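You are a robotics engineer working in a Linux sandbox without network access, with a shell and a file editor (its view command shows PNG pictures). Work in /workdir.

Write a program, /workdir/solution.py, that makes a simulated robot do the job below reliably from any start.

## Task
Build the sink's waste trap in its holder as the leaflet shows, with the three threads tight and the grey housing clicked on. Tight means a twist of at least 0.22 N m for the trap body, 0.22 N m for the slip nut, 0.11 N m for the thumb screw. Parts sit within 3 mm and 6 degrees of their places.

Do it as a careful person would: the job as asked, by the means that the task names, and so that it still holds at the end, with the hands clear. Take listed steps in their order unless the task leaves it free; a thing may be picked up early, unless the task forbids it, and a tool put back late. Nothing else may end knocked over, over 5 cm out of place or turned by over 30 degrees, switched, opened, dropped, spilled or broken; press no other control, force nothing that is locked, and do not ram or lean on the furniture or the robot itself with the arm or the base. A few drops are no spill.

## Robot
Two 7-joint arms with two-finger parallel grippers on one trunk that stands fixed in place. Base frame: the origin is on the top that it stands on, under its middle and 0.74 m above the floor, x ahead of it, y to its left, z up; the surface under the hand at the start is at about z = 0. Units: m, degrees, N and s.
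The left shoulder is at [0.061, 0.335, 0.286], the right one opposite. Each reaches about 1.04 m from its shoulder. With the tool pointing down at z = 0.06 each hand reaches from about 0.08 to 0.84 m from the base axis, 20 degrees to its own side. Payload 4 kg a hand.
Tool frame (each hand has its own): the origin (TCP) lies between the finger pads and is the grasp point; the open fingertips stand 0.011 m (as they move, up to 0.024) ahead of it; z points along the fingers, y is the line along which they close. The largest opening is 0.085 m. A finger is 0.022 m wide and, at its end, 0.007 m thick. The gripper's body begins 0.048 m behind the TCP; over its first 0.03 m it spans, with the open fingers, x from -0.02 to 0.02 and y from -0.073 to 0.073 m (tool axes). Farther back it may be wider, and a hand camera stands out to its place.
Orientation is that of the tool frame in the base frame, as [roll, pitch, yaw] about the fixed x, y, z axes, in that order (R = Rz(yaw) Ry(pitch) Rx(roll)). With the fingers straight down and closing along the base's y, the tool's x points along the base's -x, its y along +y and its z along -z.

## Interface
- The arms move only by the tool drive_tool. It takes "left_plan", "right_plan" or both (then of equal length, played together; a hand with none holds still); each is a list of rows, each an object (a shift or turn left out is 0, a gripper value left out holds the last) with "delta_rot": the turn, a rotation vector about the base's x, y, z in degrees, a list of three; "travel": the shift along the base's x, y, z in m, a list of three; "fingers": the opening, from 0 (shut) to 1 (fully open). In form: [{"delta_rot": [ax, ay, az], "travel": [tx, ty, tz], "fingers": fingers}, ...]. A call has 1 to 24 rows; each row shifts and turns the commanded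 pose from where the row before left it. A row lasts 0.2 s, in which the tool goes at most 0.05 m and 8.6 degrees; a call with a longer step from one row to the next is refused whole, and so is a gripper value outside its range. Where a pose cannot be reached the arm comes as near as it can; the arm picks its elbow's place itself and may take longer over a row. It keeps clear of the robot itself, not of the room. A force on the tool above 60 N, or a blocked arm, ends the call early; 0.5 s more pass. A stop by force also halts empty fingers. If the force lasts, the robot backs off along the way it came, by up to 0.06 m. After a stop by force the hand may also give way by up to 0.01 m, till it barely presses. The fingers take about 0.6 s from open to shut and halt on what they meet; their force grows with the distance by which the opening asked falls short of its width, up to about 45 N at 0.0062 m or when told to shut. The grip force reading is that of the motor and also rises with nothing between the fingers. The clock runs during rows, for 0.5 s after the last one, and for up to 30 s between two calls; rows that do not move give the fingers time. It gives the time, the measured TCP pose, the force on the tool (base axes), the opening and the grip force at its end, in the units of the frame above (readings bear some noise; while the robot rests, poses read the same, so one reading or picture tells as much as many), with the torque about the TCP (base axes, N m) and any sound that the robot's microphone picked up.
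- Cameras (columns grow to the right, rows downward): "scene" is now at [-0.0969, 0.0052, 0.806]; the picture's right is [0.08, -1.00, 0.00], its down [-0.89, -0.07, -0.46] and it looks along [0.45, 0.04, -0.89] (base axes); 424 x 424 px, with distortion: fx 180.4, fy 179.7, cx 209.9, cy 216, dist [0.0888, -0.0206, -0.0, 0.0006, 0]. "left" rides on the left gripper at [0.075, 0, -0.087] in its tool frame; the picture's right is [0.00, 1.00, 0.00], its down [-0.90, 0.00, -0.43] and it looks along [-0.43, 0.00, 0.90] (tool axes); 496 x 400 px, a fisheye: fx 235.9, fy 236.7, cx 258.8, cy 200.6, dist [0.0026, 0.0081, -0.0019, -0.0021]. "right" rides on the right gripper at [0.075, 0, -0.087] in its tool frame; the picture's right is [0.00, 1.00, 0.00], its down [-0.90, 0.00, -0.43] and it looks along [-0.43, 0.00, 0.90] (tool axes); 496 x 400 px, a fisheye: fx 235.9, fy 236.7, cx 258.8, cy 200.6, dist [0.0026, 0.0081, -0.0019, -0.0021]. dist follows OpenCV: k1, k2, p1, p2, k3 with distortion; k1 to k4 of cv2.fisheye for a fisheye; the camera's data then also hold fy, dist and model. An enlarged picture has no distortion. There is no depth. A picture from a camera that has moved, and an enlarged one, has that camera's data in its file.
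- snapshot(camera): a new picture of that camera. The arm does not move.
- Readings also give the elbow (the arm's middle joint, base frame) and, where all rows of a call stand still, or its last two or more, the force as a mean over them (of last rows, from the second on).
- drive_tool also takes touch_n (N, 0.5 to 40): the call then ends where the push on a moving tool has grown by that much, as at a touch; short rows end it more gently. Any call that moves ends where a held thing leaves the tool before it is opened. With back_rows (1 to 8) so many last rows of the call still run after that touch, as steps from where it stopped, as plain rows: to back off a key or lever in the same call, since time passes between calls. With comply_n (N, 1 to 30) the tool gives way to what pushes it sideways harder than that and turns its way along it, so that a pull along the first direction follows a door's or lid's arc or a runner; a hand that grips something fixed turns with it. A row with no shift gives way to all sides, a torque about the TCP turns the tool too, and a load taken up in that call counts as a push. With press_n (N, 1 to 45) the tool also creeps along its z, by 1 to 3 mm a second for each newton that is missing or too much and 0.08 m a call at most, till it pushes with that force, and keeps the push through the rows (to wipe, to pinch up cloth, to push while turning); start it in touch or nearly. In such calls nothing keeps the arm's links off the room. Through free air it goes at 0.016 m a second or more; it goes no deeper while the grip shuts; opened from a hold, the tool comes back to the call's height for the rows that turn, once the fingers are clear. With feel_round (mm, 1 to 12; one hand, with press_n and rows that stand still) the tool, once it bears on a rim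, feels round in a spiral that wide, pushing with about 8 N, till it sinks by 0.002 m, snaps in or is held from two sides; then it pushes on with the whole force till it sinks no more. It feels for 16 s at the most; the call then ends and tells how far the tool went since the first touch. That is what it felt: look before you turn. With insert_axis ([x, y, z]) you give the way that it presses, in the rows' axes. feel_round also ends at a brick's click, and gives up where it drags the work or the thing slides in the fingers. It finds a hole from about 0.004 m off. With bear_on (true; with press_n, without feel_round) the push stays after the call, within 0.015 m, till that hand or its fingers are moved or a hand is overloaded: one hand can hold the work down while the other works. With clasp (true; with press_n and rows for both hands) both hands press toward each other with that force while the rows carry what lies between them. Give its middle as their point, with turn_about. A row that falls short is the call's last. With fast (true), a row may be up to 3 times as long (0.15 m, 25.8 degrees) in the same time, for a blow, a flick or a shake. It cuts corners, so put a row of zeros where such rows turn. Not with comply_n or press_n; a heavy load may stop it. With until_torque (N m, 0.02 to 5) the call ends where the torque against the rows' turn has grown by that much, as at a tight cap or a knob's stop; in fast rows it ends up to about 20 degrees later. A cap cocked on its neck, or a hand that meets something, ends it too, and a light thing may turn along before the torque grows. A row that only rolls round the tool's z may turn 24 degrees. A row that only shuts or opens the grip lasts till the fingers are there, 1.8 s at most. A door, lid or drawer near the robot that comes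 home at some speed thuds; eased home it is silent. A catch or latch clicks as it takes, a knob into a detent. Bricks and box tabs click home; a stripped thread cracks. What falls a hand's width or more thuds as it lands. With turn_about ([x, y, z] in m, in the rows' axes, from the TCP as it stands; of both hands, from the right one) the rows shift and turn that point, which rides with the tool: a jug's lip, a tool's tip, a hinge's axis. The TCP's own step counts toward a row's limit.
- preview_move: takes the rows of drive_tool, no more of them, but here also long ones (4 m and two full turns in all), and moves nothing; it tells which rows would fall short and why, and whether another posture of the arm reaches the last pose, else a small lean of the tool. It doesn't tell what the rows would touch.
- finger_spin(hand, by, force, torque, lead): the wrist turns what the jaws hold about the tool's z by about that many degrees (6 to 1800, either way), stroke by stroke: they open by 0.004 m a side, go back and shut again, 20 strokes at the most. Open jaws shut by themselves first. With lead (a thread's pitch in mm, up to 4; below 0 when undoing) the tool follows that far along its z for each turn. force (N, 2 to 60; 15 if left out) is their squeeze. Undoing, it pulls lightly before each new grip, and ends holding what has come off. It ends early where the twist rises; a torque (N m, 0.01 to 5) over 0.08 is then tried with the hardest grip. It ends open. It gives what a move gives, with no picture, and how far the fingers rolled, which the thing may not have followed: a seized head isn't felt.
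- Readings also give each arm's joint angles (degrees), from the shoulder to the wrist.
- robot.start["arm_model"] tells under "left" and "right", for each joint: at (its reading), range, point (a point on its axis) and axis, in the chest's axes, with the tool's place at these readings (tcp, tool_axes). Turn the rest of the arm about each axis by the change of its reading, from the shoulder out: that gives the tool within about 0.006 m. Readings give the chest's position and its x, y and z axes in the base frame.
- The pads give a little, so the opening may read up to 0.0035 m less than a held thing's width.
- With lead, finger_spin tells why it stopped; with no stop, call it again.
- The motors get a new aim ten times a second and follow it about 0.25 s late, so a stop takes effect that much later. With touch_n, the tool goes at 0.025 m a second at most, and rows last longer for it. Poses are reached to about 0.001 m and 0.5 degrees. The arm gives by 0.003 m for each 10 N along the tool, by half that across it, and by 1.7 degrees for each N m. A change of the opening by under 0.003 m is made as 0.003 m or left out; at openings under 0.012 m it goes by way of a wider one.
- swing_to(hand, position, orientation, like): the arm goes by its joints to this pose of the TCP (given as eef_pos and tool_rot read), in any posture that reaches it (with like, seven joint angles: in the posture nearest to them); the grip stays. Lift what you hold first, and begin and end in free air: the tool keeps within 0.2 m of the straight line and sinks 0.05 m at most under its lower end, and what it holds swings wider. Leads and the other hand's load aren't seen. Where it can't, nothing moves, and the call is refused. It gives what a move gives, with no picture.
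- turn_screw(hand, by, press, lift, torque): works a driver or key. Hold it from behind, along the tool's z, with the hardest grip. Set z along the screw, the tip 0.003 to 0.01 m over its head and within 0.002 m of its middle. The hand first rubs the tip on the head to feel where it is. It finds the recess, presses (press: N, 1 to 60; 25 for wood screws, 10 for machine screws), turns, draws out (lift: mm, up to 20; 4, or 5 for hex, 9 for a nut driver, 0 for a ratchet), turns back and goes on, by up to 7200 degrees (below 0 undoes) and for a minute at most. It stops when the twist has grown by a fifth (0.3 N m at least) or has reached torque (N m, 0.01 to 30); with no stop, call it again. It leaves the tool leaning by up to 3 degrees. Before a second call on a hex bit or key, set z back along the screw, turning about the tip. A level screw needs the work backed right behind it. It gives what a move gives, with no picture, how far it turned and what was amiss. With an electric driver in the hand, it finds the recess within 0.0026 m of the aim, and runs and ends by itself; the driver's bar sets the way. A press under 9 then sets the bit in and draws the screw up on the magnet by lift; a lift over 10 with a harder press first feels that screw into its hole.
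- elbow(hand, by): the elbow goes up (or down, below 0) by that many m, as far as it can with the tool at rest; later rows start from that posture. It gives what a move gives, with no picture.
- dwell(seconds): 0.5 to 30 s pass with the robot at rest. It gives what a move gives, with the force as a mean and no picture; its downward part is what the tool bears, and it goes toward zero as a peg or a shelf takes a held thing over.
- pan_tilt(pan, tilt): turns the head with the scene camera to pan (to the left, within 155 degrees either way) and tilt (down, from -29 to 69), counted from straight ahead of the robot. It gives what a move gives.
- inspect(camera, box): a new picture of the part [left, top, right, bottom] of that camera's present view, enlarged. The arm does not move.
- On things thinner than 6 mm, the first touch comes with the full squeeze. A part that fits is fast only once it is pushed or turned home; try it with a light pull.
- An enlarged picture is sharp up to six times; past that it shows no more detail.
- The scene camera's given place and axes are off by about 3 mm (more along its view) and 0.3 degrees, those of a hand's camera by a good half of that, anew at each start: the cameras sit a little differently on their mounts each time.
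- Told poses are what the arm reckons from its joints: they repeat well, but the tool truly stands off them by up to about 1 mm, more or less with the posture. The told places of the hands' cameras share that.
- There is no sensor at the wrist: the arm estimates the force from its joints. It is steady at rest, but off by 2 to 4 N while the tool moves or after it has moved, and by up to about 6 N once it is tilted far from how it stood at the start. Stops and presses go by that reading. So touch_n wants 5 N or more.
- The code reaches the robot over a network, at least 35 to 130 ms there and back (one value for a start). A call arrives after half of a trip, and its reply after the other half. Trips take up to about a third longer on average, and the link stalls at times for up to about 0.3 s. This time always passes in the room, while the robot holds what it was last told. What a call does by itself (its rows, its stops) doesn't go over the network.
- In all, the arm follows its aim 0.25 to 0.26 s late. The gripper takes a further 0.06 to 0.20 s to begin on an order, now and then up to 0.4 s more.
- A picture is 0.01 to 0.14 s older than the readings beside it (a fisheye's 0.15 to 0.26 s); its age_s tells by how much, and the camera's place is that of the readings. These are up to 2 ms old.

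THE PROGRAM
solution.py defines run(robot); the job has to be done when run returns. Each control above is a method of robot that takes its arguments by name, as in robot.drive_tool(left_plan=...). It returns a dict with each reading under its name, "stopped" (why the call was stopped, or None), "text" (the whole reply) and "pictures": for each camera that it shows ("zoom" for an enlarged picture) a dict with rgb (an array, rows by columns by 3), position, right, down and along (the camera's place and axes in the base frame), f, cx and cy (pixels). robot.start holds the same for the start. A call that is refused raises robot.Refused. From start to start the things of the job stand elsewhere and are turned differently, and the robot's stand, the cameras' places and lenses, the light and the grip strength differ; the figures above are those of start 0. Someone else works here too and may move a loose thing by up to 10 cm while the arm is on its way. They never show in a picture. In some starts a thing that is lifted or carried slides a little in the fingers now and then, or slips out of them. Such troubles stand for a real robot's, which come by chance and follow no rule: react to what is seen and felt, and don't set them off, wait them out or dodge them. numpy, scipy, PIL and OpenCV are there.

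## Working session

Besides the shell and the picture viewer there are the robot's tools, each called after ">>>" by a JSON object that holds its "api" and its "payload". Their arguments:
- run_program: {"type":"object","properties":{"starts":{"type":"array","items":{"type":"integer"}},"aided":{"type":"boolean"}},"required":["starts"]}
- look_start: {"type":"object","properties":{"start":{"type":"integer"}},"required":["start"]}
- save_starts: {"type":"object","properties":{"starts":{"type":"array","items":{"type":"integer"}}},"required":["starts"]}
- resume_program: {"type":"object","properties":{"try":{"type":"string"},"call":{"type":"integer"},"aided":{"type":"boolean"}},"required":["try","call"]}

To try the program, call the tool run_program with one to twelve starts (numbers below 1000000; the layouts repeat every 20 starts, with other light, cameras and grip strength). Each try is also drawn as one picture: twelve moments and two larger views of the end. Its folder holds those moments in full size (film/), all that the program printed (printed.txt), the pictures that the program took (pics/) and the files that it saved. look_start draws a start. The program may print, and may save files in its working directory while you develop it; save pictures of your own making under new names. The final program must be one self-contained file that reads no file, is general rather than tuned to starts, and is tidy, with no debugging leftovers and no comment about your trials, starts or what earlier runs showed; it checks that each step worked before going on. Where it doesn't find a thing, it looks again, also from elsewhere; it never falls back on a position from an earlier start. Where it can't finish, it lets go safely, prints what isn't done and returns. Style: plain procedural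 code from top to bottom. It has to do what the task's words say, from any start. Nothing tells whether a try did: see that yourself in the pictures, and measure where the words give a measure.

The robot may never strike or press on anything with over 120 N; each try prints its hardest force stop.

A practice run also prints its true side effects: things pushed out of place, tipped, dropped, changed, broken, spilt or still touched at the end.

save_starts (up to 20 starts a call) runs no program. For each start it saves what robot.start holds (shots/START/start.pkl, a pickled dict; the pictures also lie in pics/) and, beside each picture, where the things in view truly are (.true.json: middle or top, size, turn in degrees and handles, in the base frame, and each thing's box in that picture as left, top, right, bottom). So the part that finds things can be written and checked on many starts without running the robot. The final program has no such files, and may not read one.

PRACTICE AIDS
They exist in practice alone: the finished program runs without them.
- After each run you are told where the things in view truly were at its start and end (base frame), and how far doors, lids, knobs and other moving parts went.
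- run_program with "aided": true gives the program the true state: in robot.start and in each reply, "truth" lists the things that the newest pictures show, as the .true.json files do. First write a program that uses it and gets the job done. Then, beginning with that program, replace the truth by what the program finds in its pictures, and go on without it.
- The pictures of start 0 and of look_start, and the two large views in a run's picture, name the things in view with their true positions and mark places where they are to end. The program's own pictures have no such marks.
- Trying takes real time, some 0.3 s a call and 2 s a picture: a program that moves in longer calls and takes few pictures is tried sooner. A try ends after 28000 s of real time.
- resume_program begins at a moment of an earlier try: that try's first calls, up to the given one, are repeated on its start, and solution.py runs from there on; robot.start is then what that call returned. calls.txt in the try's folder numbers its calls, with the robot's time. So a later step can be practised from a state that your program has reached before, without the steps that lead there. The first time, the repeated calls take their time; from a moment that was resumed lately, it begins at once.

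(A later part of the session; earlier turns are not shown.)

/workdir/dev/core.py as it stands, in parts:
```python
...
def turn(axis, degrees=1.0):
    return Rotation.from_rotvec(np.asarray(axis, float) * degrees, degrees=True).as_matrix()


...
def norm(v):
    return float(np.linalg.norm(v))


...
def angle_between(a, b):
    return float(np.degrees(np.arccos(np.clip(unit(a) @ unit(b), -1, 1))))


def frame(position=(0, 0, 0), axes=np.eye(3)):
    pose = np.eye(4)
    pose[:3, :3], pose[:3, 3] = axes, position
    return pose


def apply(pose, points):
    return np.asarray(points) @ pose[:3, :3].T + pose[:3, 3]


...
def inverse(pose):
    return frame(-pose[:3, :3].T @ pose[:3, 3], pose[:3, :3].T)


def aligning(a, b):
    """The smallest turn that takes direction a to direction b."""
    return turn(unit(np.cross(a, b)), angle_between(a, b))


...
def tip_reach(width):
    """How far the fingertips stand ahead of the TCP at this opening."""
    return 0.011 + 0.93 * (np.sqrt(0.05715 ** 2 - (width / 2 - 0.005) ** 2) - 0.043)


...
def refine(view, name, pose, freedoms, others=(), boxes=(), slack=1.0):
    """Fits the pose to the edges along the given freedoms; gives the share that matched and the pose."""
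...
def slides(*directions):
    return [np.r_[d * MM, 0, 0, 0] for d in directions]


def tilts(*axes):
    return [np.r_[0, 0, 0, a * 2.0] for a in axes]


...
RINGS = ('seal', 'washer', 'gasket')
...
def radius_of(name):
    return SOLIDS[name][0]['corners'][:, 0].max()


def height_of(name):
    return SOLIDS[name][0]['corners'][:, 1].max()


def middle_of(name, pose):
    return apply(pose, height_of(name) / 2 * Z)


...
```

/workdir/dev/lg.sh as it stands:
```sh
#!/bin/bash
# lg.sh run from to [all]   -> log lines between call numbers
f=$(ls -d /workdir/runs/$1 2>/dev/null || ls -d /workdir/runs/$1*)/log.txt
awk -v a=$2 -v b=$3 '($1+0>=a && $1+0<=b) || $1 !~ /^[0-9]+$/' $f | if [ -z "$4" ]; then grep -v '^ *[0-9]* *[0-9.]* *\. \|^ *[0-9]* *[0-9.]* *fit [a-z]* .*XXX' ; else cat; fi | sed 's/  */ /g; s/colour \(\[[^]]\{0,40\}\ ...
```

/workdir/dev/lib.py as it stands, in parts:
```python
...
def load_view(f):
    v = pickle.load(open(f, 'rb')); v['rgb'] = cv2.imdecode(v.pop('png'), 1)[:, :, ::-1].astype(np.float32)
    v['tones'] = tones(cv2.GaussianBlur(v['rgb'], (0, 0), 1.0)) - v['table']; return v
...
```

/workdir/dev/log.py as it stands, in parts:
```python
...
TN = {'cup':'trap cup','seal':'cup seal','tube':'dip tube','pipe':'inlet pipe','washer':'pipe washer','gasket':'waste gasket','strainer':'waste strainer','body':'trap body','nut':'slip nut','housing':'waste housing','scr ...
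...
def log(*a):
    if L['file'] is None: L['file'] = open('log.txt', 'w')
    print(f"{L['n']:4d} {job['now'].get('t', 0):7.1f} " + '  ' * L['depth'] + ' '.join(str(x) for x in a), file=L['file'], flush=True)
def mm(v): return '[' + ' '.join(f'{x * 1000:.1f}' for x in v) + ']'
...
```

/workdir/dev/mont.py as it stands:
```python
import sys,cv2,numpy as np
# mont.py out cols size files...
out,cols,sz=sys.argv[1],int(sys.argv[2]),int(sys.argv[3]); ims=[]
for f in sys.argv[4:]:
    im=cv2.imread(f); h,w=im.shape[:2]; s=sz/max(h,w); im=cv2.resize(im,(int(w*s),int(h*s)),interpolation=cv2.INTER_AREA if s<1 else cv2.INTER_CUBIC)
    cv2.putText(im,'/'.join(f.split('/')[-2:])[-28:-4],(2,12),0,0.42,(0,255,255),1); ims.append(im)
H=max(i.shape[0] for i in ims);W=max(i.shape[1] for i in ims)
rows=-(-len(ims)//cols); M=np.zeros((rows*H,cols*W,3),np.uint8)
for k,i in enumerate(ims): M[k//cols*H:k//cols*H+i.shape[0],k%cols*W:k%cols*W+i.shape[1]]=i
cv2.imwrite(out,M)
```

```bash
cd /workdir/dev; cat > sb.sh <<'E'
#!/bin/bash
grep -E '^ *[0-9]+ +[0-9.]+ (> install|  !! install|end;)' $(ls -d /workdir/runs/$1 2>/dev/null || ls -d /workdir/runs/$1*)/log.txt | sed 's/  */ /g; s/ \[[0-9., -]*\]$//; s/> install /@/; s/!! install: /!!/' | cut -c1-70 | awk '{$2=""; printf "%s;", $0} END {print ""}' | sed 's/  */ /g; s/ @/@/g'
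E
sed -i 's/^awk -v a/awk -v a/; s/| cut -c1-/| sed "s\/ col \\[.*\/\/; s\/ \\[[0-9.]*, [0-9., -]*\\]*$\/\/; s\/stopped in row \\([0-9]*\\) ([a-z ]*): \/r\\1 \/" | cut -c1-/' lg.sh; cat lg.sh | tail -1;  W=170 ./lg.sh 041_start3 443 482 all
```

```text
awk -v a=$2 -v b=$3 '($1+0>=a && $1+0<=b) || $1 !~ /^[0-9]+$/' $f | if [ -z "$4" ]; then grep -v '^ *[0-9]* *[0-9.]* *\. \|^ *[0-9]* *[0-9.]* *fit [a-z]* .*XXX' ; else cat; fi | sed 's/  */ /g; s/colour \(\[[^]]\{0,40\}\).*/col \1/' | sed "s/ col \[.*//; s/ \[[0-9.]*, [0-9., -]*\]*$//; s/stopped in row \([0-9]*\) ([a-z ]*): /r\1 /" | cut -c1-${W:-190}
 443 979.2 . inspec - {'camera': 'left', 'box': [191, 173, 329, 311]}
 443 979.2 fit housing q=0.80 [347.9 -49.8 175.1] tilt 0.0 yaw 0 | TRUE [348.0 -50.0 198.0] tilt 0 yaw -150.0 z [175.0 221.0] err [-0.1 0.2 0.1]
 443 979.2 < look_in_trap [347.9 -49.8 175.1] tilt 0.0 yaw 0
 443 979.2 > install gasket
 443 979.2 > pick_up gasket left lean 0 w 5.8 room 25.0
 444 981.1 . drive_ l 1r f=16.8 -> [348.1 -49.2 238.9] F[-1.2 -0.7 4.5] w45.2 j7 7
 445 982.2 . swing_ l -> [349.3 -48.5 268.4] F[-2.1 0.1 -0.9] w45.2 j7 7
 446 984.0 . swing_ l -> [358.0 -24.4 278.6] F[ 0. -0.8 1. ] w16.3 j7 18 STOP stopped (left hand): the held thing left the tool; the commanded pose is now the measured on
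 446 984.0 !! pick_up: the arm was stopped: stopped (left hand): the held thing left the tool; the commanded pose is now the measured one 
 446 984.0 !! install: the arm was stopped: stopped (left hand): the held thing left the tool; the commanded pose is now the measured one 
 446 984.0 > withdraw 
 447 984.8 . drive_ l 1r f=16.3 -> [357.6 -24.9 278.5] F[ 0. -0.5 1. ] w16.3 j7 18
 448 987.9 . drive_ l 13r {'touch_n': 15} -> [357.7 -23.5 337.8] F[ 0. -0.3 -0.9] w16.3 j7 18
 448 987.9 > install gasket
 448 987.9 > pick_up gasket left lean 0 w 5.8 room 25.0
 449 988.8 . drive_ l 1r f=16.8 -> [357.8 -23.6 337.5] F[ 0. -0.3 -0.8] w16.3 j7 18
 450 992.3 . swing_ l -> [370.1 114.6 140.1] F[ 0.9 -0.9 1.7] w16.3 j7 71
 451 993.3 . swing_ l -> [370.5 114.8 107.1] F[-0.9 0.1 3. ] w16.3 j7 71
 452 994.5 . drive_ l 3r -> [370.6 114.7 107.5] F[-0.9 0. 3. ] w16.3 j7 71
 452 994.5 > look_at left gasket
 453 994.5 . inspec - {'camera': 'left', 'box': [180, 133, 281, 234]}
 453 994.5 fit gasket q=0.88 [394.3 109.7 9.0] tilt 0.0 yaw 0 | TRUE [395.0 109.0 11.0] tilt 0 yaw -90.0 z [9.0 14.0] err [-0.7 0.7 0.3]
 453 994.5 < look_at [394.3 109.7 9.0] tilt 0.0 yaw 0
 454 998.1 . drive_ l 15r {'touch_n': 10} -> [368.6 116.0 36.4] F[ 0.4 -0.7 2.1] w16.3 j7 71
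 455 999.5 . drive_ l 4r -> [368.6 116.1 36.4] F[-0.2 -0.3 2.1] w16.3 j7 71
 456 1000.8 . drive_ l 4r -> [368.9 117.2 36.4] F[-0.5 -1.1 1.4] w16.3 j7 71
 457 1002.2 . drive_ l 4r -> [369.0 116.6 37.1] F[-0.1 -1.1 0.3] w16.3 j7 71
 458 1003.3 . drive_ l 3r {'touch_n': 7} -> [368.9 116.6 33.0] F[ 0.5 -0.8 4.6] w16.7 j7 70
 459 1004.3 . drive_ l 1r f=0.0 -> [368.9 116.4 33.0] F[ 0.2 -1.1 3.7] w7.6 j7 70
 460 1005.2 . drive_ l 2r -> [369.0 116.6 40.2] F[-0.2 -0.6 0.1] w7.6 j7 70
 461 1007.2 . drive_ l 7r -> [369.6 116.4 93.6] F[-1.1 0.2 1.3] w7.6 j7 70
 461 1007.2 > set_in gasket left lean 0 w 5.8 room 25.0
 461 1007.2 > line_up gasket left lean 0 w 5.8 room 25.0
 462 1009.2 . swing_ l -> [370.0 116.9 220.5] F[ 0.2 -0.5 -0.3] w7.6 j7 70
 463 1011.0 . swing_ l -> [322.3 -43.8 300.4] F[0.3 1.3 0.3] w7.6 j7 50
 464 1012.0 . swing_ l -> [323.4 -42.9 269.8] F[-0.6 0.1 1.1] w7.6 j7 50
 465 1013.1 . drive_ l 3r -> [323.3 -43.0 270.2] F[-0.5 0. 0.9] w7.6 j7 50
 466 1013.1 . inspec - {'camera': 'left', 'box': [149, 158, 290, 299]}
 466 1013.1 held gasket q=0.46 [348.3 -50.0 247.5] tilt 16.2 yaw -1 moved [0.2 -0.5 1.3] | TRUE [347.0 -49.0 250.0] tilt 10 yaw -87.0 z [243.0 257.0] err [1.1 -0.4 -0.3]
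 467 1014.5 . drive_ l 3r {'touch_n': 8} -> [324.0 -49.9 269.8] F[1.6 0.4 0.8] w7.6 j7 46
 468 1015.6 . drive_ l 3r {'touch_n': 8} -> [325.2 -48.8 258.4] F[-0.6 -0.5 2.1] w7.6 j7 46
 469 1016.7 . drive_ l 3r -> [325.1 -49.0 258.6] F[-0.6 -0.5 2.2] w7.6 j7 46
 470 1016.7 . inspec - {'camera': 'left', 'box': [156, 155, 274, 274]}
 470 1016.7 held gasket q=0.48 [348.3 -49.3 232.6] tilt 0.1 yaw -1 moved [-0.0 0.2 -0.5] | TRUE [347.0 -49.0 236.0] tilt 7 yaw -87.0 z [229.0 242.0] err [1.3 -0.3 -1.1]
 471 1018.5 . drive_ l 5r -> [324.9 -49.8 251.3] F[-0.2 0.1 2.5] w7.6 j7 46
 472 1019.9 . drive_ l 4r -> [324.9 -49.8 251.3] F[-0.3 0.1 2.5] w7.6 j7 46
 473 1021.2 . drive_ l 4r -> [324.1 -49.3 250.5] F[0.6 0.4 1.9] w7.6 j7 46
 474 1022.5 . drive_ l 4r -> [324.1 -49.3 251.5] F[0.2 0.1 1.3] w7.6 j7 46
 475 1023.9 . drive_ l 4r -> [325.0 -49.2 250.4] F[-0.2 0.2 2.6] w7.6 j7 46
 476 1025.6 . drive_ l 6r {'touch_n': 6} -> [325.1 -49.3 244.6] F[-0.4 0.2 3.1] w7.6 j7 46
 476 1025.6 > let_go left 
 477 1026.6 . drive_ l 1r f=16.8 -> [325.1 -49.2 244.6] F[-0.5 -0.6 2.3] w16.7 j7 46 HEARD thud
 478 1028.7 . drive_ l 8r -> [327.2 -55.5 293.9] F[-1.2 -1.6 -0.2] w16.7 j7 46 HEARD thud, thud
 478 1028.7 > look_in_trap left gasket
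 479 1028.7 . inspec - {'camera': 'left', 'box': [176, 142, 267, 234]}
 479 1028.7 !! look_in_trap: the gasket is not to be seen on the trap
 479 1028.7 !! set_in: the gasket is not to be seen on the trap
 479 1028.7 !! install: the gasket is not to be seen on the trap
 479 1028.7 > withdraw 
 480 1029.6 . drive_ l 1r f=16.7 -> [327.2 -55.5 293.9] F[-1.2 -1.5 -0.2] w16.7 j7 46
 481 1032.5 . drive_ l 12r {'touch_n': 15} -> [328.9 -64.1 354.7] F[-1. 0.3 0.2] w16.7 j7 47
 481 1032.5 > install gasket
 481 1032.5 > stand_over_trap gasket
 482 1037.3 . swing_ l -> [348.1 -49.5 286.3] F[-0.8 -0.5 0.8] w16.7 j7 127
```

View /workdir/runs/041_start3/film.png

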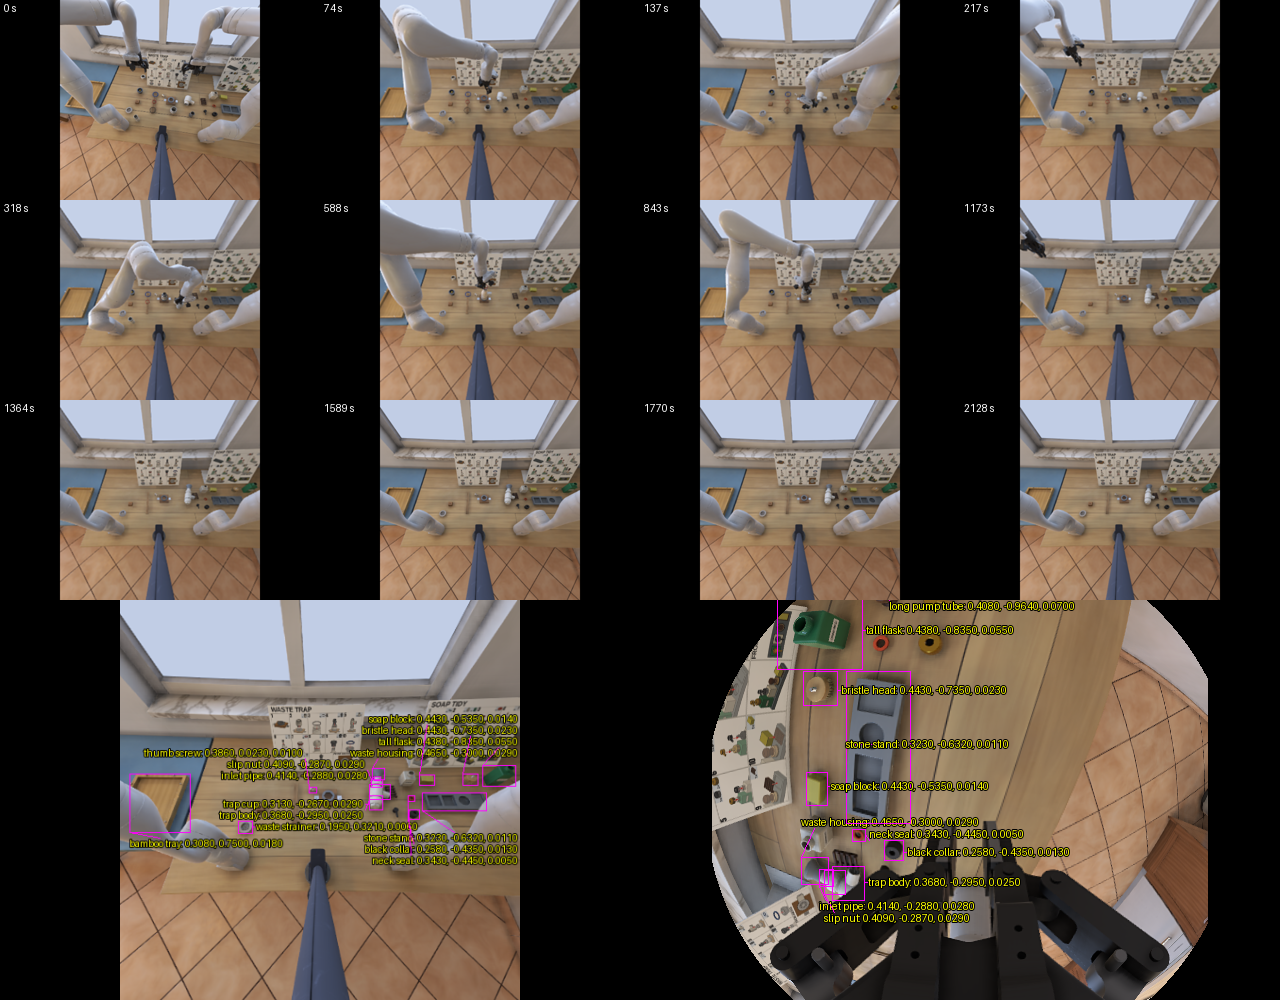

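```bash
cd /workdir/dev; W=200 ./lg.sh 041_start3 419 442 all | grep -v "fit \|inspec"; grep -A3 -E "^ *(44[0-2])" ../runs/041_start3/calls.txt | cut -c1-400 | head -12
```

```text
 419 943.0 . drive_ l 4r -> [347.8 -49.3 239.7] F[-0.4 0.2 2.3] w57.6 j7 50
 420 944.3 . drive_ l 4r -> [348.9 -49.3 240.8] F[-0.5 0.1 1.4] w57.6 j7 51
 421 945.7 . drive_ l 4r -> [348.9 -49.5 239.9] F[-0.1 -0.4 1.8] w57.6 j7 51
 422 947.0 . drive_ l 4r -> [347.9 -49.5 239.7] F[ 0.4 -0.3 1.7] w57.6 j7 50
 422 947.0 > lower housing left lean 0 w 57.8 room 25.0 
 423 950.2 . drive_ l 12r {'touch_n': 6} -> [347.9 -49.3 219.2] F[-1.9 -1. 4.5] w57.6 j7 51 STOP r12 the force on the tool changed by as much as was asked; the commanded pose now lies on the row's lin
 423 950.2 < lower 176.2 
 423 950.2 > let_go left 
 424 951.4 . drive_ l 1r f=75.8 -> [347.9 -49.2 219.1] F[-1.8 -1.1 3.4] w75.6 j7 51
 425 953.5 . drive_ l 8r -> [347.6 -49.6 268.8] F[-0.6 -0.8 0.3] w75.6 j7 51
 425 953.5 > look_in_trap left housing
 426 953.5 < look_in_trap [347.5 -48.5 176.5] tilt 0.0 yaw 0
 426 953.5 > click_housing 
 426 953.5 > grip_in_trap housing
 427 954.9 . drive_ l 1r f=75.8 -> [347.5 -49.6 268.8] F[-0.6 -0.8 0.3] w75.6 j7 51
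 428 957.9 . swing_ l -> [347.7 -48.1 294.4] F[-1.5 0.3 -0.1] w75.6 j7 8
 429 959.0 . drive_ l 3r -> [347.8 -48.4 294.8] F[-1.5 0.1 -0.1] w75.6 j7 8
 429 959.0 > look_in_trap left housing
 430 959.0 < look_in_trap [347.6 -48.3 176.6] tilt 0.0 yaw 0
 431 962.9 . drive_ l 14r {'touch_n': 10} -> [346.9 -48.0 224.5] F[-0.2 -0.8 3.2] w75.6 j7 7
 432 964.2 . drive_ l 4r -> [347.8 -49.0 224.9] F[-1.1 -0.3 2.1] w75.6 j7 7
 433 965.6 . drive_ l 4r -> [347.9 -47.8 223.7] F[-1.6 -0.9 2. ] w75.6 j7 7
 434 967.0 . drive_ l 4r -> [347.7 -49.0 223.7] F[-1.3 -0.6 2.1] w75.6 j7 7
 435 968.3 . drive_ l 4r -> [347.3 -48.0 223.7] F[-0.1 -0.8 1.4] w75.6 j7 7
 436 969.2 . drive_ l 2r {'touch_n': 7} -> [347.6 -48.2 219.9] F[-0.4 -0.7 2. ] w75.6 j7 7
 437 970.4 . drive_ l 1r f=47.8 -> [347.6 -48.3 219.9] F[-0.5 -0.6 2.1] w57.6 j7 7
 438 972.1 . drive_ l 6r {'press_n': 15, 'insert_axis': [0, 0, -1]} -> [348.9 -50.1 219.3] F[-1.8 1.1 14.5] w57.6 j7 7
 439 973.9 . drive_ l 6r {'press_n': 22, 'insert_axis': [0, 0, -1]} -> [348.9 -50.4 213.9] F[-1.4 0.9 18.3] w57.6 j7 7
 440 975.6 . drive_ l 6r {'press_n': 30, 'insert_axis': [0, 0, -1]} -> [349.4 -50.8 195.1] F[-1.3 0.3 16.2] w58.0 j7 7 HEARD snap
 441 977.1 . drive_ l 1r f=75.8 -> [349.2 -50.5 194.3] F[-0.1 0.5 1.5] w76.4 j7 7
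 442 979.2 . drive_ l 8r -> [347.6 -48.5 236.0] F[-0.3 -1.4 -0.2] w76.4 j7 7
 442 979.2 > look_in_trap left housing
440 975.6 s drive_tool
441 977.1 s drive_tool
442 979.2 s drive_tool
443 979.3 s inspect
444 981.1 s drive_tool
445 982.2 s swing_to
```

```bash
cd /workdir/dev; W=165 ./lg.sh 041_start3 246 270 all | grep -v "inspec\|swing_"; W=165 ./lg.sh 041_start3 271 346 | grep "held\|fit\|!!"; echo; W=165 ./lg.sh 041_start7 242 292 | grep "held\|fit\|!!";  echo; W=165 ./lg.sh 041_start8 94 142 | grep "held\|fit\|!!"; echo;  W=165 ./lg.sh 041_start6 407 480 | grep "held\|fit\|!!"
```

```text
 246 566.4 fit washer q=0.87 [309.7 108.8 9.0] tilt 0.0 yaw 0 | TRUE [310.0 108.0 12.0] tilt 0 yaw -90.0 z [9.0 15.0] err [-0.3 0.8 0.0]
 246 566.4 < look_at [309.7 108.8 9.0] tilt 0.0 yaw 0
 247 569.9 . drive_ l 14r {'touch_n': 10} -> [297.4 121.7 37.4] F[0.5 0.3 2.4] w15.2 j7 90
 248 571.2 . drive_ l 4r -> [296.7 121.3 37.0] F[-0.4 0.6 0.6] w15.2 j7 89
 249 572.6 . drive_ l 4r -> [297.0 121.6 36.5] F[-0.9 0.4 0.5] w15.2 j7 90
 250 573.7 . drive_ l 3r {'touch_n': 7} -> [297.1 121.5 32.9] F[-0.8 0.1 3.2] w15.2 j7 90
 251 574.9 . drive_ l 1r f=0.0 -> [297.3 121.5 32.9] F[-0.7 0. 3.7] w7.2 j7 90
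 252 575.6 . drive_ l 1r -> [296.5 122.2 39.5] F[-0.5 0.1 -0.9] w7.2 j7 90
 253 577.6 . drive_ l 7r -> [297.1 121.5 93.5] F[-0.3 -0.4 -0.5] w7.2 j7 92
 253 577.6 > set_in washer left lean 0 w 3.8 room 22.8
 253 577.6 > line_up washer left lean 0 w 3.8 room 22.8
 256 582.8 . drive_ l 3r -> [335.8 -37.7 242.1] F[0. 1. 0.4] w7.2 j7 82
 257 582.8 held washer q=0.44 [347.2 -49.3 220.8] tilt 9.3 yaw 0 moved [-0.5 0.3 2.6] | TRUE [347.0 -49.0 221.0] tilt 1 yaw -89.0 z [218.0 225.0] err [0.6 -0.5 2.8]
 258 583.9 . drive_ l 2r {'touch_n': 8} -> [332.6 -35.8 242.5] F[ 0.9 -0.9 0.4] w7.2 j7 78
 259 585.3 . drive_ l 4r {'touch_n': 8} -> [332.3 -36.2 223.2] F[0.4 0.1 2.4] w7.2 j7 78
 260 586.4 . drive_ l 3r -> [332.3 -36.3 223.2] F[0.5 0.1 2.4] w7.2 j7 78
 261 586.4 held washer q=0.44 [347.2 -49.8 202.5] tilt 8.2 yaw 1 moved [0.8 -0.1 -2.4] | TRUE [347.0 -50.0 205.0] tilt 10 yaw -89.0 z [197.0 213.0] err [-0.2 0.1 0.5
 262 587.6 . drive_ l 2r {'touch_n': 8} -> [336.3 -35.0 223.8] F[-1.1 1. 0. ] w7.2 j7 88
 263 588.3 . drive_ l 1r {'touch_n': 8} -> [334.4 -33.3 226.3] F[ 0.1 0.4 -0.9] w7.2 j7 87
 264 589.5 . drive_ l 3r -> [334.6 -33.3 226.1] F[ 0.1 0.4 -0.8] w7.2 j7 87
 265 589.5 held washer q=0.45 [346.7 -47.4 203.1] tilt 5.1 yaw 1 moved [0.2 0.1 -0.9] | TRUE [346.0 -47.0 207.0] tilt 8 yaw -88.0 z [201.0 213.0] err [0.6 -0.6 -0.9]
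 266 590.4 . drive_ l 1r {'touch_n': 8} -> [336.5 -32.7 225.9] F[-0.6 1.3 -0.2] w7.2 j7 94
 267 591.2 . drive_ l 1r {'touch_n': 8} -> [336.7 -32.8 227.9] F[-0.6 0.8 -0.6] w7.2 j7 94
 268 592.3 . drive_ l 3r -> [336.6 -32.7 227.7] F[-0.5 0.8 -0.6] w7.2 j7 94
 269 592.3 held washer q=0.53 [348.7 -47.0 208.6] tilt 20.2 yaw 3 moved [1.1 1.5 3.4] | TRUE [347.0 -48.0 209.0] tilt 12 yaw -88.0 z [201.0 217.0] err [0.9 0.3 2.4]
 270 594.5 . drive_ l 7r -> [341.2 -29.8 220.4] F[-2. 1.3 10.7] w7.2 j7 116
 270 594.5 !! line_up: the hand did not get to its place 
 270 594.5 !! set_in: the hand did not get to its place 
 270 594.5 !! install: the hand did not get to its place 
 270 594.5 > withdraw 
 276 610.6 held washer q=0.72 [311.6 -210.4 36.2] tilt 26.2 yaw 88 moved [1.5 -0.8 -3.2] | TRUE [310.0 -211.0 41.0] tilt 29 yaw 3.0 z [25.0 57.0] err [0.5 1.4 -2.0]
 285 624.4 fit washer q=0.89 [311.0 -211.5 0.0] tilt 0.0 yaw 0 | TRUE [311.0 -212.0 3.0] tilt 0 yaw -1.0 z [0.0 6.0] err [-0.0 0.5 0.0]
 294 644.9 fit washer q=0.88 [310.4 -212.5 0.0] tilt 0.0 yaw 0 | TRUE [311.0 -212.0 3.0] tilt 0 yaw -1.0 z [0.0 6.0] err [-0.6 -0.5 0.0]
 307 664.4 held washer q=0.63 [348.2 -49.7 218.6] tilt 3.7 yaw 0 moved [0.2 -0.0 0.1] | TRUE [349.0 -49.0 222.0] tilt 0 yaw -1.0 z [219.0 225.0] err [-1.0 -0.7 -0.4]
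 311 667.7 held washer q=0.57 [346.3 -49.1 205.0] tilt 2.4 yaw -0 moved [0.1 0.1 0.4] | TRUE [347.0 -49.0 208.0] tilt 4 yaw -1.0 z [203.0 212.0] err [-0.8 -0.2 0.0]
 316 673.6 fit washer q=0.88 [347.3 -49.9 186.6] tilt 23.9 yaw -2 | TRUE [349.0 -49.0 189.0] tilt 24 yaw -6.0 z [176.0 203.0] err [-0.6 -0.3 0.4]
 316 673.6 !! install: the washer sits too high
 325 693.5 fit washer q=0.88 [348.0 -49.1 186.8] tilt 23.6 yaw -2 | TRUE [349.0 -49.0 189.0] tilt 24 yaw -6.0 z [176.0 203.0] err [0.1 0.4 0.6]
 335 707.2 held washer q=0.66 [347.0 -49.3 215.8] tilt 18.4 yaw -0 moved [-1.1 -0.1 -3.0] | TRUE [347.0 -50.0 215.0] tilt 21 yaw -5.0 z [203.0 227.0] err [1.0 0.8 3.
 339 711.0 held washer q=0.70 [345.9 -49.3 205.0] tilt 0.6 yaw -0 moved [-0.1 0.0 0.2] | TRUE [346.0 -49.0 204.0] tilt 7 yaw -5.0 z [199.0 210.0] err [-0.1 -0.3 4.0]
 346 719.9 fit washer q=0.84 [348.5 -49.5 144.5] tilt 5.8 yaw -0 | TRUE [349.0 -50.0 146.0] tilt 0 yaw -4.0 z [143.0 149.0] err [-0.5 0.2 1.6]

 242 553.4 fit pipe q=0.82 [347.7 150.2 97.2] tilt 0.0 yaw 0 | TRUE [348.0 150.0 145.0] tilt 0 yaw 114.0 z [97.0 193.0] err [-0.3 0.2 0.2]
 248 561.3 fit washer q=0.89 [373.7 254.3 9.0] tilt 0.0 yaw 0 | TRUE [373.0 254.0 12.0] tilt 0 yaw -101.0 z [9.0 15.0] err [0.7 0.3 0.0]
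 257 574.9 held washer q=0.46 [348.3 149.7 217.0] tilt 12.5 yaw -1 moved [-0.3 -0.6 -0.9] | TRUE [349.0 151.0 222.0] tilt 3 yaw -97.0 z [218.0 226.0] err [-0.4 -0.7 
 261 578.4 held washer q=0.47 [347.6 150.1 204.7] tilt 1.1 yaw -1 moved [0.1 0.0 -0.6] | TRUE [347.0 150.0 210.0] tilt 10 yaw -97.0 z [203.0 218.0] err [0.6 0.2 -2.2
 266 586.2 fit washer q=0.89 [348.0 150.7 187.6] tilt 28.0 yaw 5 | TRUE [347.0 151.0 190.0] tilt 28 yaw -96.0 z [175.0 205.0] err [0.0 0.8 0.3]
 266 586.2 !! install: the washer sits too high
 272 601.5 fit washer q=0.89 [347.7 150.4 187.6] tilt 27.7 yaw 5 | TRUE [347.0 151.0 190.0] tilt 28 yaw -96.0 z [175.0 205.0] err [-0.2 0.5 0.3]
 280 613.0 held washer q=0.43 [348.0 149.5 210.9] tilt 13.4 yaw 0 moved [-0.2 -0.8 -7.4] | TRUE [350.0 149.0 213.0] tilt 21 yaw -97.0 z [201.0 225.0] err [-1.9 1.2 0
 284 616.5 held washer q=0.47 [347.5 150.1 204.9] tilt 6.2 yaw -1 moved [0.3 -0.1 -0.5] | TRUE [349.0 149.0 207.0] tilt 16 yaw -97.0 z [199.0 216.0] err [-1.7 1.3 0.
 288 619.5 held washer q=0.54 [348.5 149.9 204.1] tilt 14.1 yaw -5 moved [0.7 -0.3 -0.7] | TRUE [350.0 149.0 207.0] tilt 11 yaw -97.0 z [200.0 215.0] err [-2.1 1.3 0
 292 622.7 !! line_up: the washer cannot be made out in the fingers 
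 292 622.7 !! set_in: the washer cannot be made out in the fingers 
 292 622.7 !! install: the washer cannot be made out in the fingers 

 94 188.6 fit cup q=0.73 [347.9 -149.3 12.3] tilt 0.0 yaw 0 | TRUE [348.0 -150.0 43.0] tilt 0 yaw -32.0 z [12.0 74.0] err [-0.1 0.7 0.3]
 99 195.8 fit seal q=0.87 [259.6 -21.1 9.0] tilt 0.0 yaw 0 | TRUE [260.0 -22.0 11.0] tilt 0 yaw -96.0 z [9.0 13.0] err [-0.4 0.9 -0.0]
 111 212.7 held seal q=0.71 [347.9 -148.8 99.2] tilt 0.9 yaw 0 moved [0.0 -0.0 -0.1] | TRUE [348.0 -149.0 102.0] tilt 1 yaw -98.0 z [99.0 104.0] err [-0.1 0.3 -0.8]
 115 215.9 held seal q=0.64 [347.9 -149.5 87.2] tilt 4.0 yaw -0 moved [0.1 0.1 0.9] | TRUE [348.0 -150.0 89.0] tilt 1 yaw -98.0 z [87.0 91.0] err [-0.2 0.4 0.1]
 119 218.8 held seal q=0.61 [348.2 -149.4 87.2] tilt 0.7 yaw -0 moved [0.1 0.0 0.8] | TRUE [348.0 -150.0 88.0] tilt 4 yaw -98.0 z [83.0 93.0] err [0.1 0.6 1.2]
 128 230.1 fit seal q=0.88 [348.1 -149.4 65.5] tilt 15.2 yaw -0 | TRUE [348.0 -150.0 67.0] tilt 17 yaw -100.0 z [55.0 79.0] err [0.0 1.1 0.4]
 128 230.1 !! install: the seal sits too high
 134 242.5 fit seal q=0.86 [348.3 -149.4 65.9] tilt 15.9 yaw 1 | TRUE [348.0 -150.0 67.0] tilt 17 yaw -100.0 z [55.0 79.0] err [0.2 1.1 0.8]
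 137 248.5 !! pick_up: the fingers did not get hold of the seal
 137 248.5 !! install: the fingers did not get hold of the seal
 142 262.0 fit seal q=0.86 [348.2 -149.3 57.6] tilt 8.4 yaw -1 | TRUE [349.0 -150.0 59.0] tilt 0 yaw -93.0 z [57.0 61.0] err [-1.0 0.9 0.5]

 407 922.9 fit housing q=0.83 [348.5 -49.9 174.8] tilt 0.0 yaw 0 | TRUE [349.0 -50.0 198.0] tilt 0 yaw 10.0 z [175.0 221.0] err [-0.5 0.1 -0.2]
 413 933.7 fit gasket q=0.88 [409.5 111.9 9.0] tilt 0.0 yaw 0 | TRUE [410.0 111.0 11.0] tilt 0 yaw -106.0 z [9.0 14.0] err [-0.5 0.9 0.3]
 428 955.6 held gasket q=0.42 [347.3 -49.5 246.0] tilt 3.8 yaw -0 moved [-0.1 0.1 0.2] | TRUE [347.0 -49.0 249.0] tilt 3 yaw -104.0 z [245.0 253.0] err [0.4 -0.6 -0.
 432 959.1 held gasket q=0.46 [349.4 -49.9 231.3] tilt 2.7 yaw -0 moved [0.1 0.0 -0.7] | TRUE [349.0 -49.0 235.0] tilt 6 yaw -105.0 z [228.0 241.0] err [0.3 -0.9 -1.
 436 962.1 held gasket q=0.45 [347.5 -49.5 232.1] tilt 0.5 yaw -0 moved [0.0 -0.0 -0.2] | TRUE [347.0 -49.0 236.0] tilt 6 yaw -104.0 z [230.0 242.0] err [0.5 -0.5 -1
 445 974.2 fit gasket q=0.84 [347.4 -49.2 218.6] tilt 2.2 yaw 0 | TRUE [348.0 -49.0 221.0] tilt 2 yaw -104.0 z [217.0 224.0] err [-0.6 -0.1 -0.1]
 445 974.2 !! install: the gasket sits too high
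 454 994.4 fit gasket q=0.85 [347.6 -49.4 218.5] tilt 2.3 yaw -0 | TRUE [348.0 -49.0 221.0] tilt 2 yaw -104.0 z [217.0 224.0] err [-0.4 -0.3 -0.2]
 461 1009.1 !! pick_up: the gasket could not be lifted
 461 1009.1 !! install: the gasket could not be lifted
 466 1019.4 fit gasket q=0.85 [350.1 -51.5 209.4] tilt 9.5 yaw -1 | TRUE [347.0 -50.0 219.0] tilt 0 yaw -101.0 z [217.0 222.0] err [2.7 -1.4 -7.4]
 470 1032.3 fit strainer q=0.84 [82.2 122.2 0.0] tilt 0.0 yaw 0 | TRUE [83.0 122.0 6.0] tilt 0 yaw 8.0 z [0.0 12.0] err [-0.8 0.2 0.0]
 475 1040.9 !! pick_up: the fingers did not get hold of the strainer [0.27]
 475 1040.9 !! regrip: the fingers did not get hold of the strainer [0.27]
 475 1040.9 !! install: the fingers did not get hold of the strainer [0.27]
 480 1055.4 fit strainer q=0.55 [347.7 -50.2 208.2] tilt 0.0 yaw 0 | TRUE [-15.0 100.0 6.0] tilt 0 yaw 4.0 z [0.0 12.0] err [362.7 -150.2 208.3]
```

```bash
cd /workdir/dev; R=../runs; python mont.py /tmp/m.png 4 400 $R/041_start3/v0{257,261,307,311}_held_washer.jpg $R/041_start7/v0{257,261}_held_washer.jpg $R/041_start6/v0432_held_gasket.jpg $R/041_start8/v0119_held_seal.jpg
```

```text
(no output)
```

View /tmp/m.png

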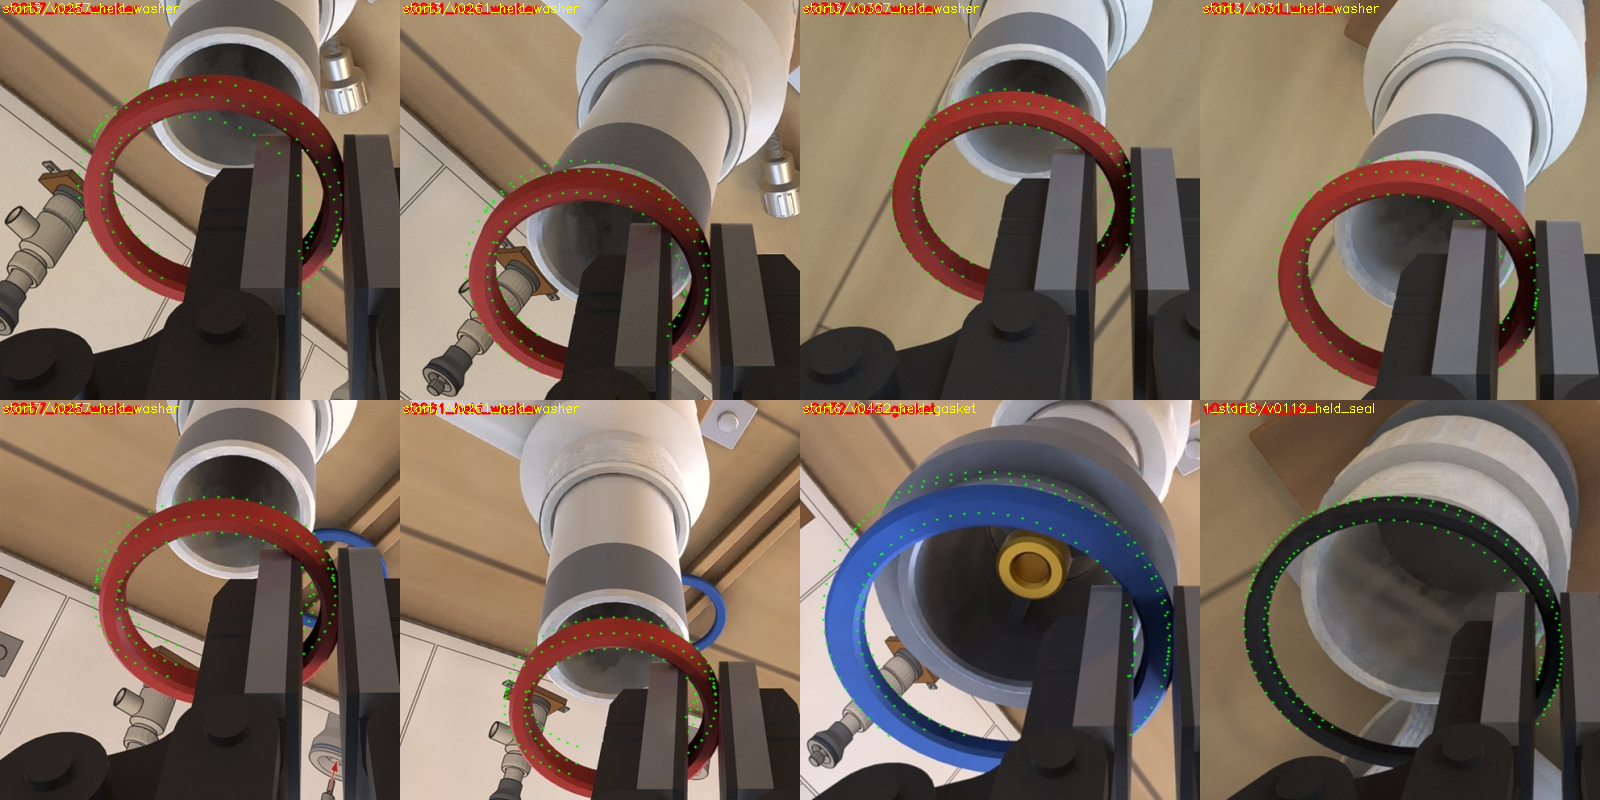

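```bash
cd /workdir/dev; cat > /tmp/a.py <<'E'
import sys; sys.path.insert(0,'/workdir/dev')
from lib import *
fs=[f for n in RINGS for f in sorted(glob.glob('/workdir/runs/041*/v*_held_%s.pkl'%n))]
for f in fs:
    v=load_view(f); name,pose,_=v['items'][0]
    t=v['truth'].get(TN[name])
    if not t or v['width']<.003: continue
    tool=v['tool']; x,y,z=tool[:3,:3].T; c=np.array(t['centre'])
    if norm(middle_of(name,pose)-c)>.01: continue
    best=[]
    for a in (-20,-10,0,10,20):
      for b in (-12,0,12):
        ax=turn(x,a)@turn(y,b)@aligning(Z,-z)
        st=frame(c-height_of(name)/2*ax[:,2],ax)
        best.append(refine(v,name,st,slides(X,Y,Z)+tilts(x,y),(),v['boxes'],1.5))
    best.sort(key=lambda o:-o[0]); q,p=best[0]
    h=inverse(tool)@p; m=apply(inverse(tool),middle_of(name,p)); a=h[:3,2]
    print(f[-27:-4],'q %.2f'%q,'n',sum(o[0]>q-.03 for o in best),'err',mm(middle_of(name,p)-c),'tilt %.1f/%d'%(angle_between(p[:3,2],Z),t['tilt']),'mid-prior',mm(m-[0,v['width']/2-radius_of(name),tip_reach(.005)-height_of(name)/2]),'ax %.0f %.0f'%(np.degrees(a[0]),np.degrees(a[1])),'w %.1f'%(v['width']*1e3))
E
OMP_NUM_THREADS=1 python /tmp/a.py
```

```text
_start3/v0098_held_seal q 0.81 n 11 err [-0.6 0.2 0.6] tilt 6.2/6 mid-prior [-0.2 0.4 -2.7] ax 2 6 w 5.5
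_start3/v0102_held_seal q 0.82 n 10 err [-0.7 -0.4 0.0] tilt 4.0/4 mid-prior [-0.1 0.1 -2.5] ax 2 6 w 5.5
_start3/v0106_held_seal q 0.83 n 8 err [-1.0 0.3 -0.7] tilt 1.2/2 mid-prior [-0.3 0.1 -2.2] ax 3 6 w 5.5
_start4/v0102_held_seal q 0.74 n 9 err [0.5 0.7 -0.1] tilt 0.4/0 mid-prior [0.0 0.3 0.1] ax 0 0 w 5.3
_start4/v0106_held_seal q 0.73 n 8 err [0.6 -0.2 -0.0] tilt 1.8/2 mid-prior [0.4 0.2 0.0] ax 0 0 w 5.3
_start5/v0112_held_seal q 0.85 n 11 err [0.3 0.0 0.5] tilt 3.8/4 mid-prior [-0.4 0.7 -1.3] ax -3 3 w 5.2
_start5/v0116_held_seal q 0.85 n 10 err [0.6 -0.2 0.3] tilt 5.0/5 mid-prior [-0.3 0.7 -1.1] ax -3 3 w 5.2
_start6/v0105_held_seal q 0.81 n 10 err [-0.5 -0.5 0.0] tilt 2.7/3 mid-prior [0.3 0.1 -1.4] ax 0 3 w 5.6
_start6/v0109_held_seal q 0.80 n 10 err [-0.8 -0.2 0.3] tilt 0.6/1 mid-prior [0.4 0.0 -1.4] ax 0 3 w 5.6
_start7/v0103_held_seal q 0.78 n 9 err [-0.2 0.2 0.5] tilt 1.4/1 mid-prior [0.9 0.4 -1.9] ax 1 1 w 5.7
_start7/v0107_held_seal q 0.79 n 9 err [0.4 0.8 1.1] tilt 1.7/2 mid-prior [0.9 0.7 -2.2] ax 0 1 w 5.7
_start8/v0111_held_seal q 0.82 n 8 err [-0.1 0.8 -0.2] tilt 0.9/1 mid-prior [0.2 0.1 -0.6] ax 0 1 w 5.1
_start8/v0115_held_seal q 0.84 n 8 err [-0.0 1.2 -0.1] tilt 0.8/1 mid-prior [0.2 0.4 -0.7] ax 0 1 w 5.1
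_start8/v0119_held_seal q 0.83 n 10 err [0.5 1.0 0.3] tilt 4.5/4 mid-prior [-0.2 0.3 -0.9] ax 0 1 w 5.1
tart3/v0257_held_washer q 0.82 n 7 err [0.2 0.4 0.8] tilt 1.2/1 mid-prior [-0.4 0.8 -0.7] ax 0 1 w 7.2
tart3/v0261_held_washer q 0.82 n 6 err [-0.5 1.1 0.6] tilt 10.6/10 mid-prior [-0.6 0.7 -0.5] ax 0 1 w 7.2
tart3/v0265_held_washer q 0.83 n 6 err [-0.1 0.4 0.4] tilt 7.8/8 mid-prior [-0.3 0.8 -0.8] ax 1 1 w 7.2
tart3/v0269_held_washer q 0.84 n 4 err [0.1 0.5 0.3] tilt 11.8/12 mid-prior [-0.3 0.7 -0.6] ax 1 1 w 7.2
tart3/v0276_held_washer q 0.83 n 9 err [0.2 0.7 0.3] tilt 28.9/29 mid-prior [-0.4 0.1 -1.4] ax 2 3 w 7.2
tart3/v0307_held_washer q 0.82 n 10 err [-0.6 -0.4 -0.1] tilt 0.7/0 mid-prior [0.0 0.2 -0.1] ax 1 -0 w 6.5
tart3/v0311_held_washer q 0.82 n 6 err [-0.1 -0.1 -0.5] tilt 3.3/4 mid-prior [-0.4 0.4 0.2] ax 1 -0 w 6.5
tart3/v0335_held_washer q 0.89 n 10 err [-0.3 0.9 0.7] tilt 20.4/21 mid-prior [-1.1 0.7 5.7] ax 8 -18 w 8.0
tart3/v0339_held_washer q 0.89 n 5 err [-0.1 0.0 0.7] tilt 6.3/7 mid-prior [-1.1 0.4 5.6] ax 8 -18 w 8.0
tart4/v0275_held_washer q 0.78 n 9 err [0.8 0.4 0.1] tilt 1.0/2 mid-prior [-0.6 0.0 0.6] ax -1 1 w 7.3
tart4/v0279_held_washer q 0.80 n 3 err [1.2 0.8 -0.0] tilt 2.3/3 mid-prior [-0.4 -0.1 0.4] ax -1 1 w 7.3
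tart4/v0283_held_washer q 0.79 n 2 err [0.4 0.4 0.2] tilt 7.5/8 mid-prior [-0.6 0.2 -0.1] ax -1 1 w 7.3
tart4/v0287_held_washer q 0.79 n 1 err [0.8 0.6 0.1] tilt 7.3/8 mid-prior [-0.3 -0.1 0.1] ax -1 1 w 7.3
tart5/v0288_held_washer q 0.87 n 12 err [-0.8 0.3 0.2] tilt 2.2/2 mid-prior [0.4 0.1 -1.2] ax 1 2 w 7.2
tart5/v0292_held_washer q 0.86 n 6 err [-0.5 -0.2 0.6] tilt 0.9/1 mid-prior [0.4 0.1 -0.9] ax 1 2 w 7.2
tart6/v0297_held_washer q 0.79 n 7 err [-1.0 0.7 0.0] tilt 0.6/0 mid-prior [0.0 1.4 -0.3] ax 0 -1 w 7.1
tart6/v0301_held_washer q 0.77 n 1 err [-1.0 0.2 -0.1] tilt 11.0/11 mid-prior [-0.4 1.5 -0.1] ax 0 -0 w 7.1
tart6/v0305_held_washer q 0.78 n 1 err [0.0 0.4 0.5] tilt 14.6/15 mid-prior [-0.1 1.1 -0.3] ax 0 -0 w 7.1
tart6/v0309_held_washer q 0.80 n 5 err [-0.2 -0.0 0.3] tilt 22.0/22 mid-prior [-0.1 0.8 -0.1] ax 0 -0 w 7.1
tart7/v0257_held_washer q 0.80 n 6 err [-0.2 0.7 0.2] tilt 2.6/3 mid-prior [-0.9 0.8 -0.8] ax -2 2 w 6.7
tart7/v0261_held_washer q 0.79 n 6 err [0.3 1.2 0.5] tilt 10.4/10 mid-prior [-0.8 0.9 -0.5] ax -2 2 w 6.7
tart7/v0280_held_washer q 0.87 n 6 err [0.2 0.3 0.2] tilt 20.4/21 mid-prior [1.2 1.6 8.1] ax -4 -20 w 6.7
tart7/v0284_held_washer q 0.88 n 6 err [0.6 0.5 0.3] tilt 15.8/16 mid-prior [1.4 1.9 8.4] ax -4 -20 w 6.7
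tart7/v0288_held_washer q 0.88 n 5 err [-0.1 0.4 0.1] tilt 10.9/11 mid-prior [1.3 1.7 8.3] ax -4 -20 w 6.7
tart7/v0414_held_washer q 0.88 n 3 err [0.8 0.4 0.1] tilt 27.0/27 mid-prior [-0.2 2.6 -8.4] ax 1 26 w 7.6
tart7/v0417_held_washer q 0.88 n 3 err [0.8 0.4 -0.0] tilt 27.0/27 mid-prior [-0.2 2.6 -8.4] ax 1 26 w 7.6
tart7/v0420_held_washer q 0.88 n 3 err [0.7 0.4 -0.0] tilt 27.0/27 mid-prior [-0.2 2.6 -8.4] ax 1 26 w 7.6
tart7/v0424_held_washer q 0.80 n 3 err [0.3 1.4 -0.5] tilt 26.7/27 mid-prior [-0.7 2.4 -8.2] ax 1 26 w 7.6
tart7/v0429_held_washer q 0.86 n 3 err [-0.1 0.4 0.4] tilt 26.8/27 mid-prior [0.3 2.7 -8.4] ax 1 26 w 7.6
tart7/v0436_held_washer q 0.85 n 3 err [0.2 0.6 0.5] tilt 36.2/36 mid-prior [0.0 2.6 -8.6] ax 1 26 w 7.6
tart7/v0442_held_washer q 0.83 n 3 err [-0.2 0.8 0.4] tilt 29.2/29 mid-prior [0.1 2.7 -8.3] ax 1 26 w 7.6
tart7/v0450_held_washer q 0.83 n 4 err [0.6 0.8 0.1] tilt 29.5/30 mid-prior [-0.4 2.4 -8.5] ax 1 25 w 7.6
tart8/v0340_held_washer q 0.77 n 12 err [-0.3 0.1 -1.0] tilt 3.6/3 mid-prior [0.5 -0.4 0.5] ax 3 2 w 6.7
tart8/v0344_held_washer q 0.76 n 6 err [-0.4 0.7 -0.3] tilt 1.2/2 mid-prior [0.5 -0.3 0.3] ax 3 2 w 6.7
tart8/v0348_held_washer q 0.79 n 7 err [0.1 -0.2 -0.9] tilt 14.2/15 mid-prior [0.4 -0.2 0.4] ax 3 2 w 6.7
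tart8/v0352_held_washer q 0.74 n 5 err [0.1 0.6 -0.0] tilt 0.8/2 mid-prior [0.6 -0.3 0.3] ax 3 2 w 6.7
tart3/v0466_held_gasket q 0.83 n 6 err [0.1 1.0 0.5] tilt 9.7/10 mid-prior [-1.1 1.0 -2.1] ax -9 4 w 7.6
tart3/v0470_held_gasket q 0.82 n 6 err [0.2 0.6 0.1] tilt 6.6/7 mid-prior [-1.0 1.0 -1.6] ax -9 4 w 7.6
tart4/v0395_held_gasket q 0.77 n 11 err [1.2 0.5 -0.1] tilt 1.1/1 mid-prior [0.1 0.3 0.2] ax -0 1 w 7.5
tart4/v0399_held_gasket q 0.81 n 10 err [0.6 0.5 -0.4] tilt 2.2/2 mid-prior [-0.1 0.4 0.3] ax -0 1 w 7.5
tart5/v0440_held_gasket q 0.84 n 13 err [-0.7 0.7 0.1] tilt 3.4/3 mid-prior [-0.2 0.5 -0.3] ax 3 1 w 7.5
tart5/v0444_held_gasket q 0.86 n 10 err [-0.5 0.1 0.1] tilt 4.4/4 mid-prior [0.1 0.7 -0.6] ax 3 1 w 7.5
tart6/v0428_held_gasket q 0.79 n 8 err [-0.4 0.5 -0.4] tilt 3.1/3 mid-prior [-0.5 1.0 -0.1] ax -3 1 w 7.7
tart6/v0432_held_gasket q 0.81 n 8 err [-0.6 0.2 -0.4] tilt 5.7/6 mid-prior [-0.6 1.0 -0.3] ax -3 1 w 7.7
tart6/v0436_held_gasket q 0.80 n 6 err [-0.3 0.7 -0.2] tilt 6.2/6 mid-prior [-0.6 1.0 -0.4] ax -3 1 w 7.7
tart8/v0476_held_gasket q 0.78 n 12 err [0.2 -0.0 -0.1] tilt 7.4/7 mid-prior [-0.6 -0.3 -1.5] ax 5 6 w 7.7
tart8/v0480_held_gasket q 0.80 n 7 err [-0.1 0.5 -0.4] tilt 1.2/1 mid-prior [-0.6 0.1 -1.8] ax 5 6 w 7.7
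```

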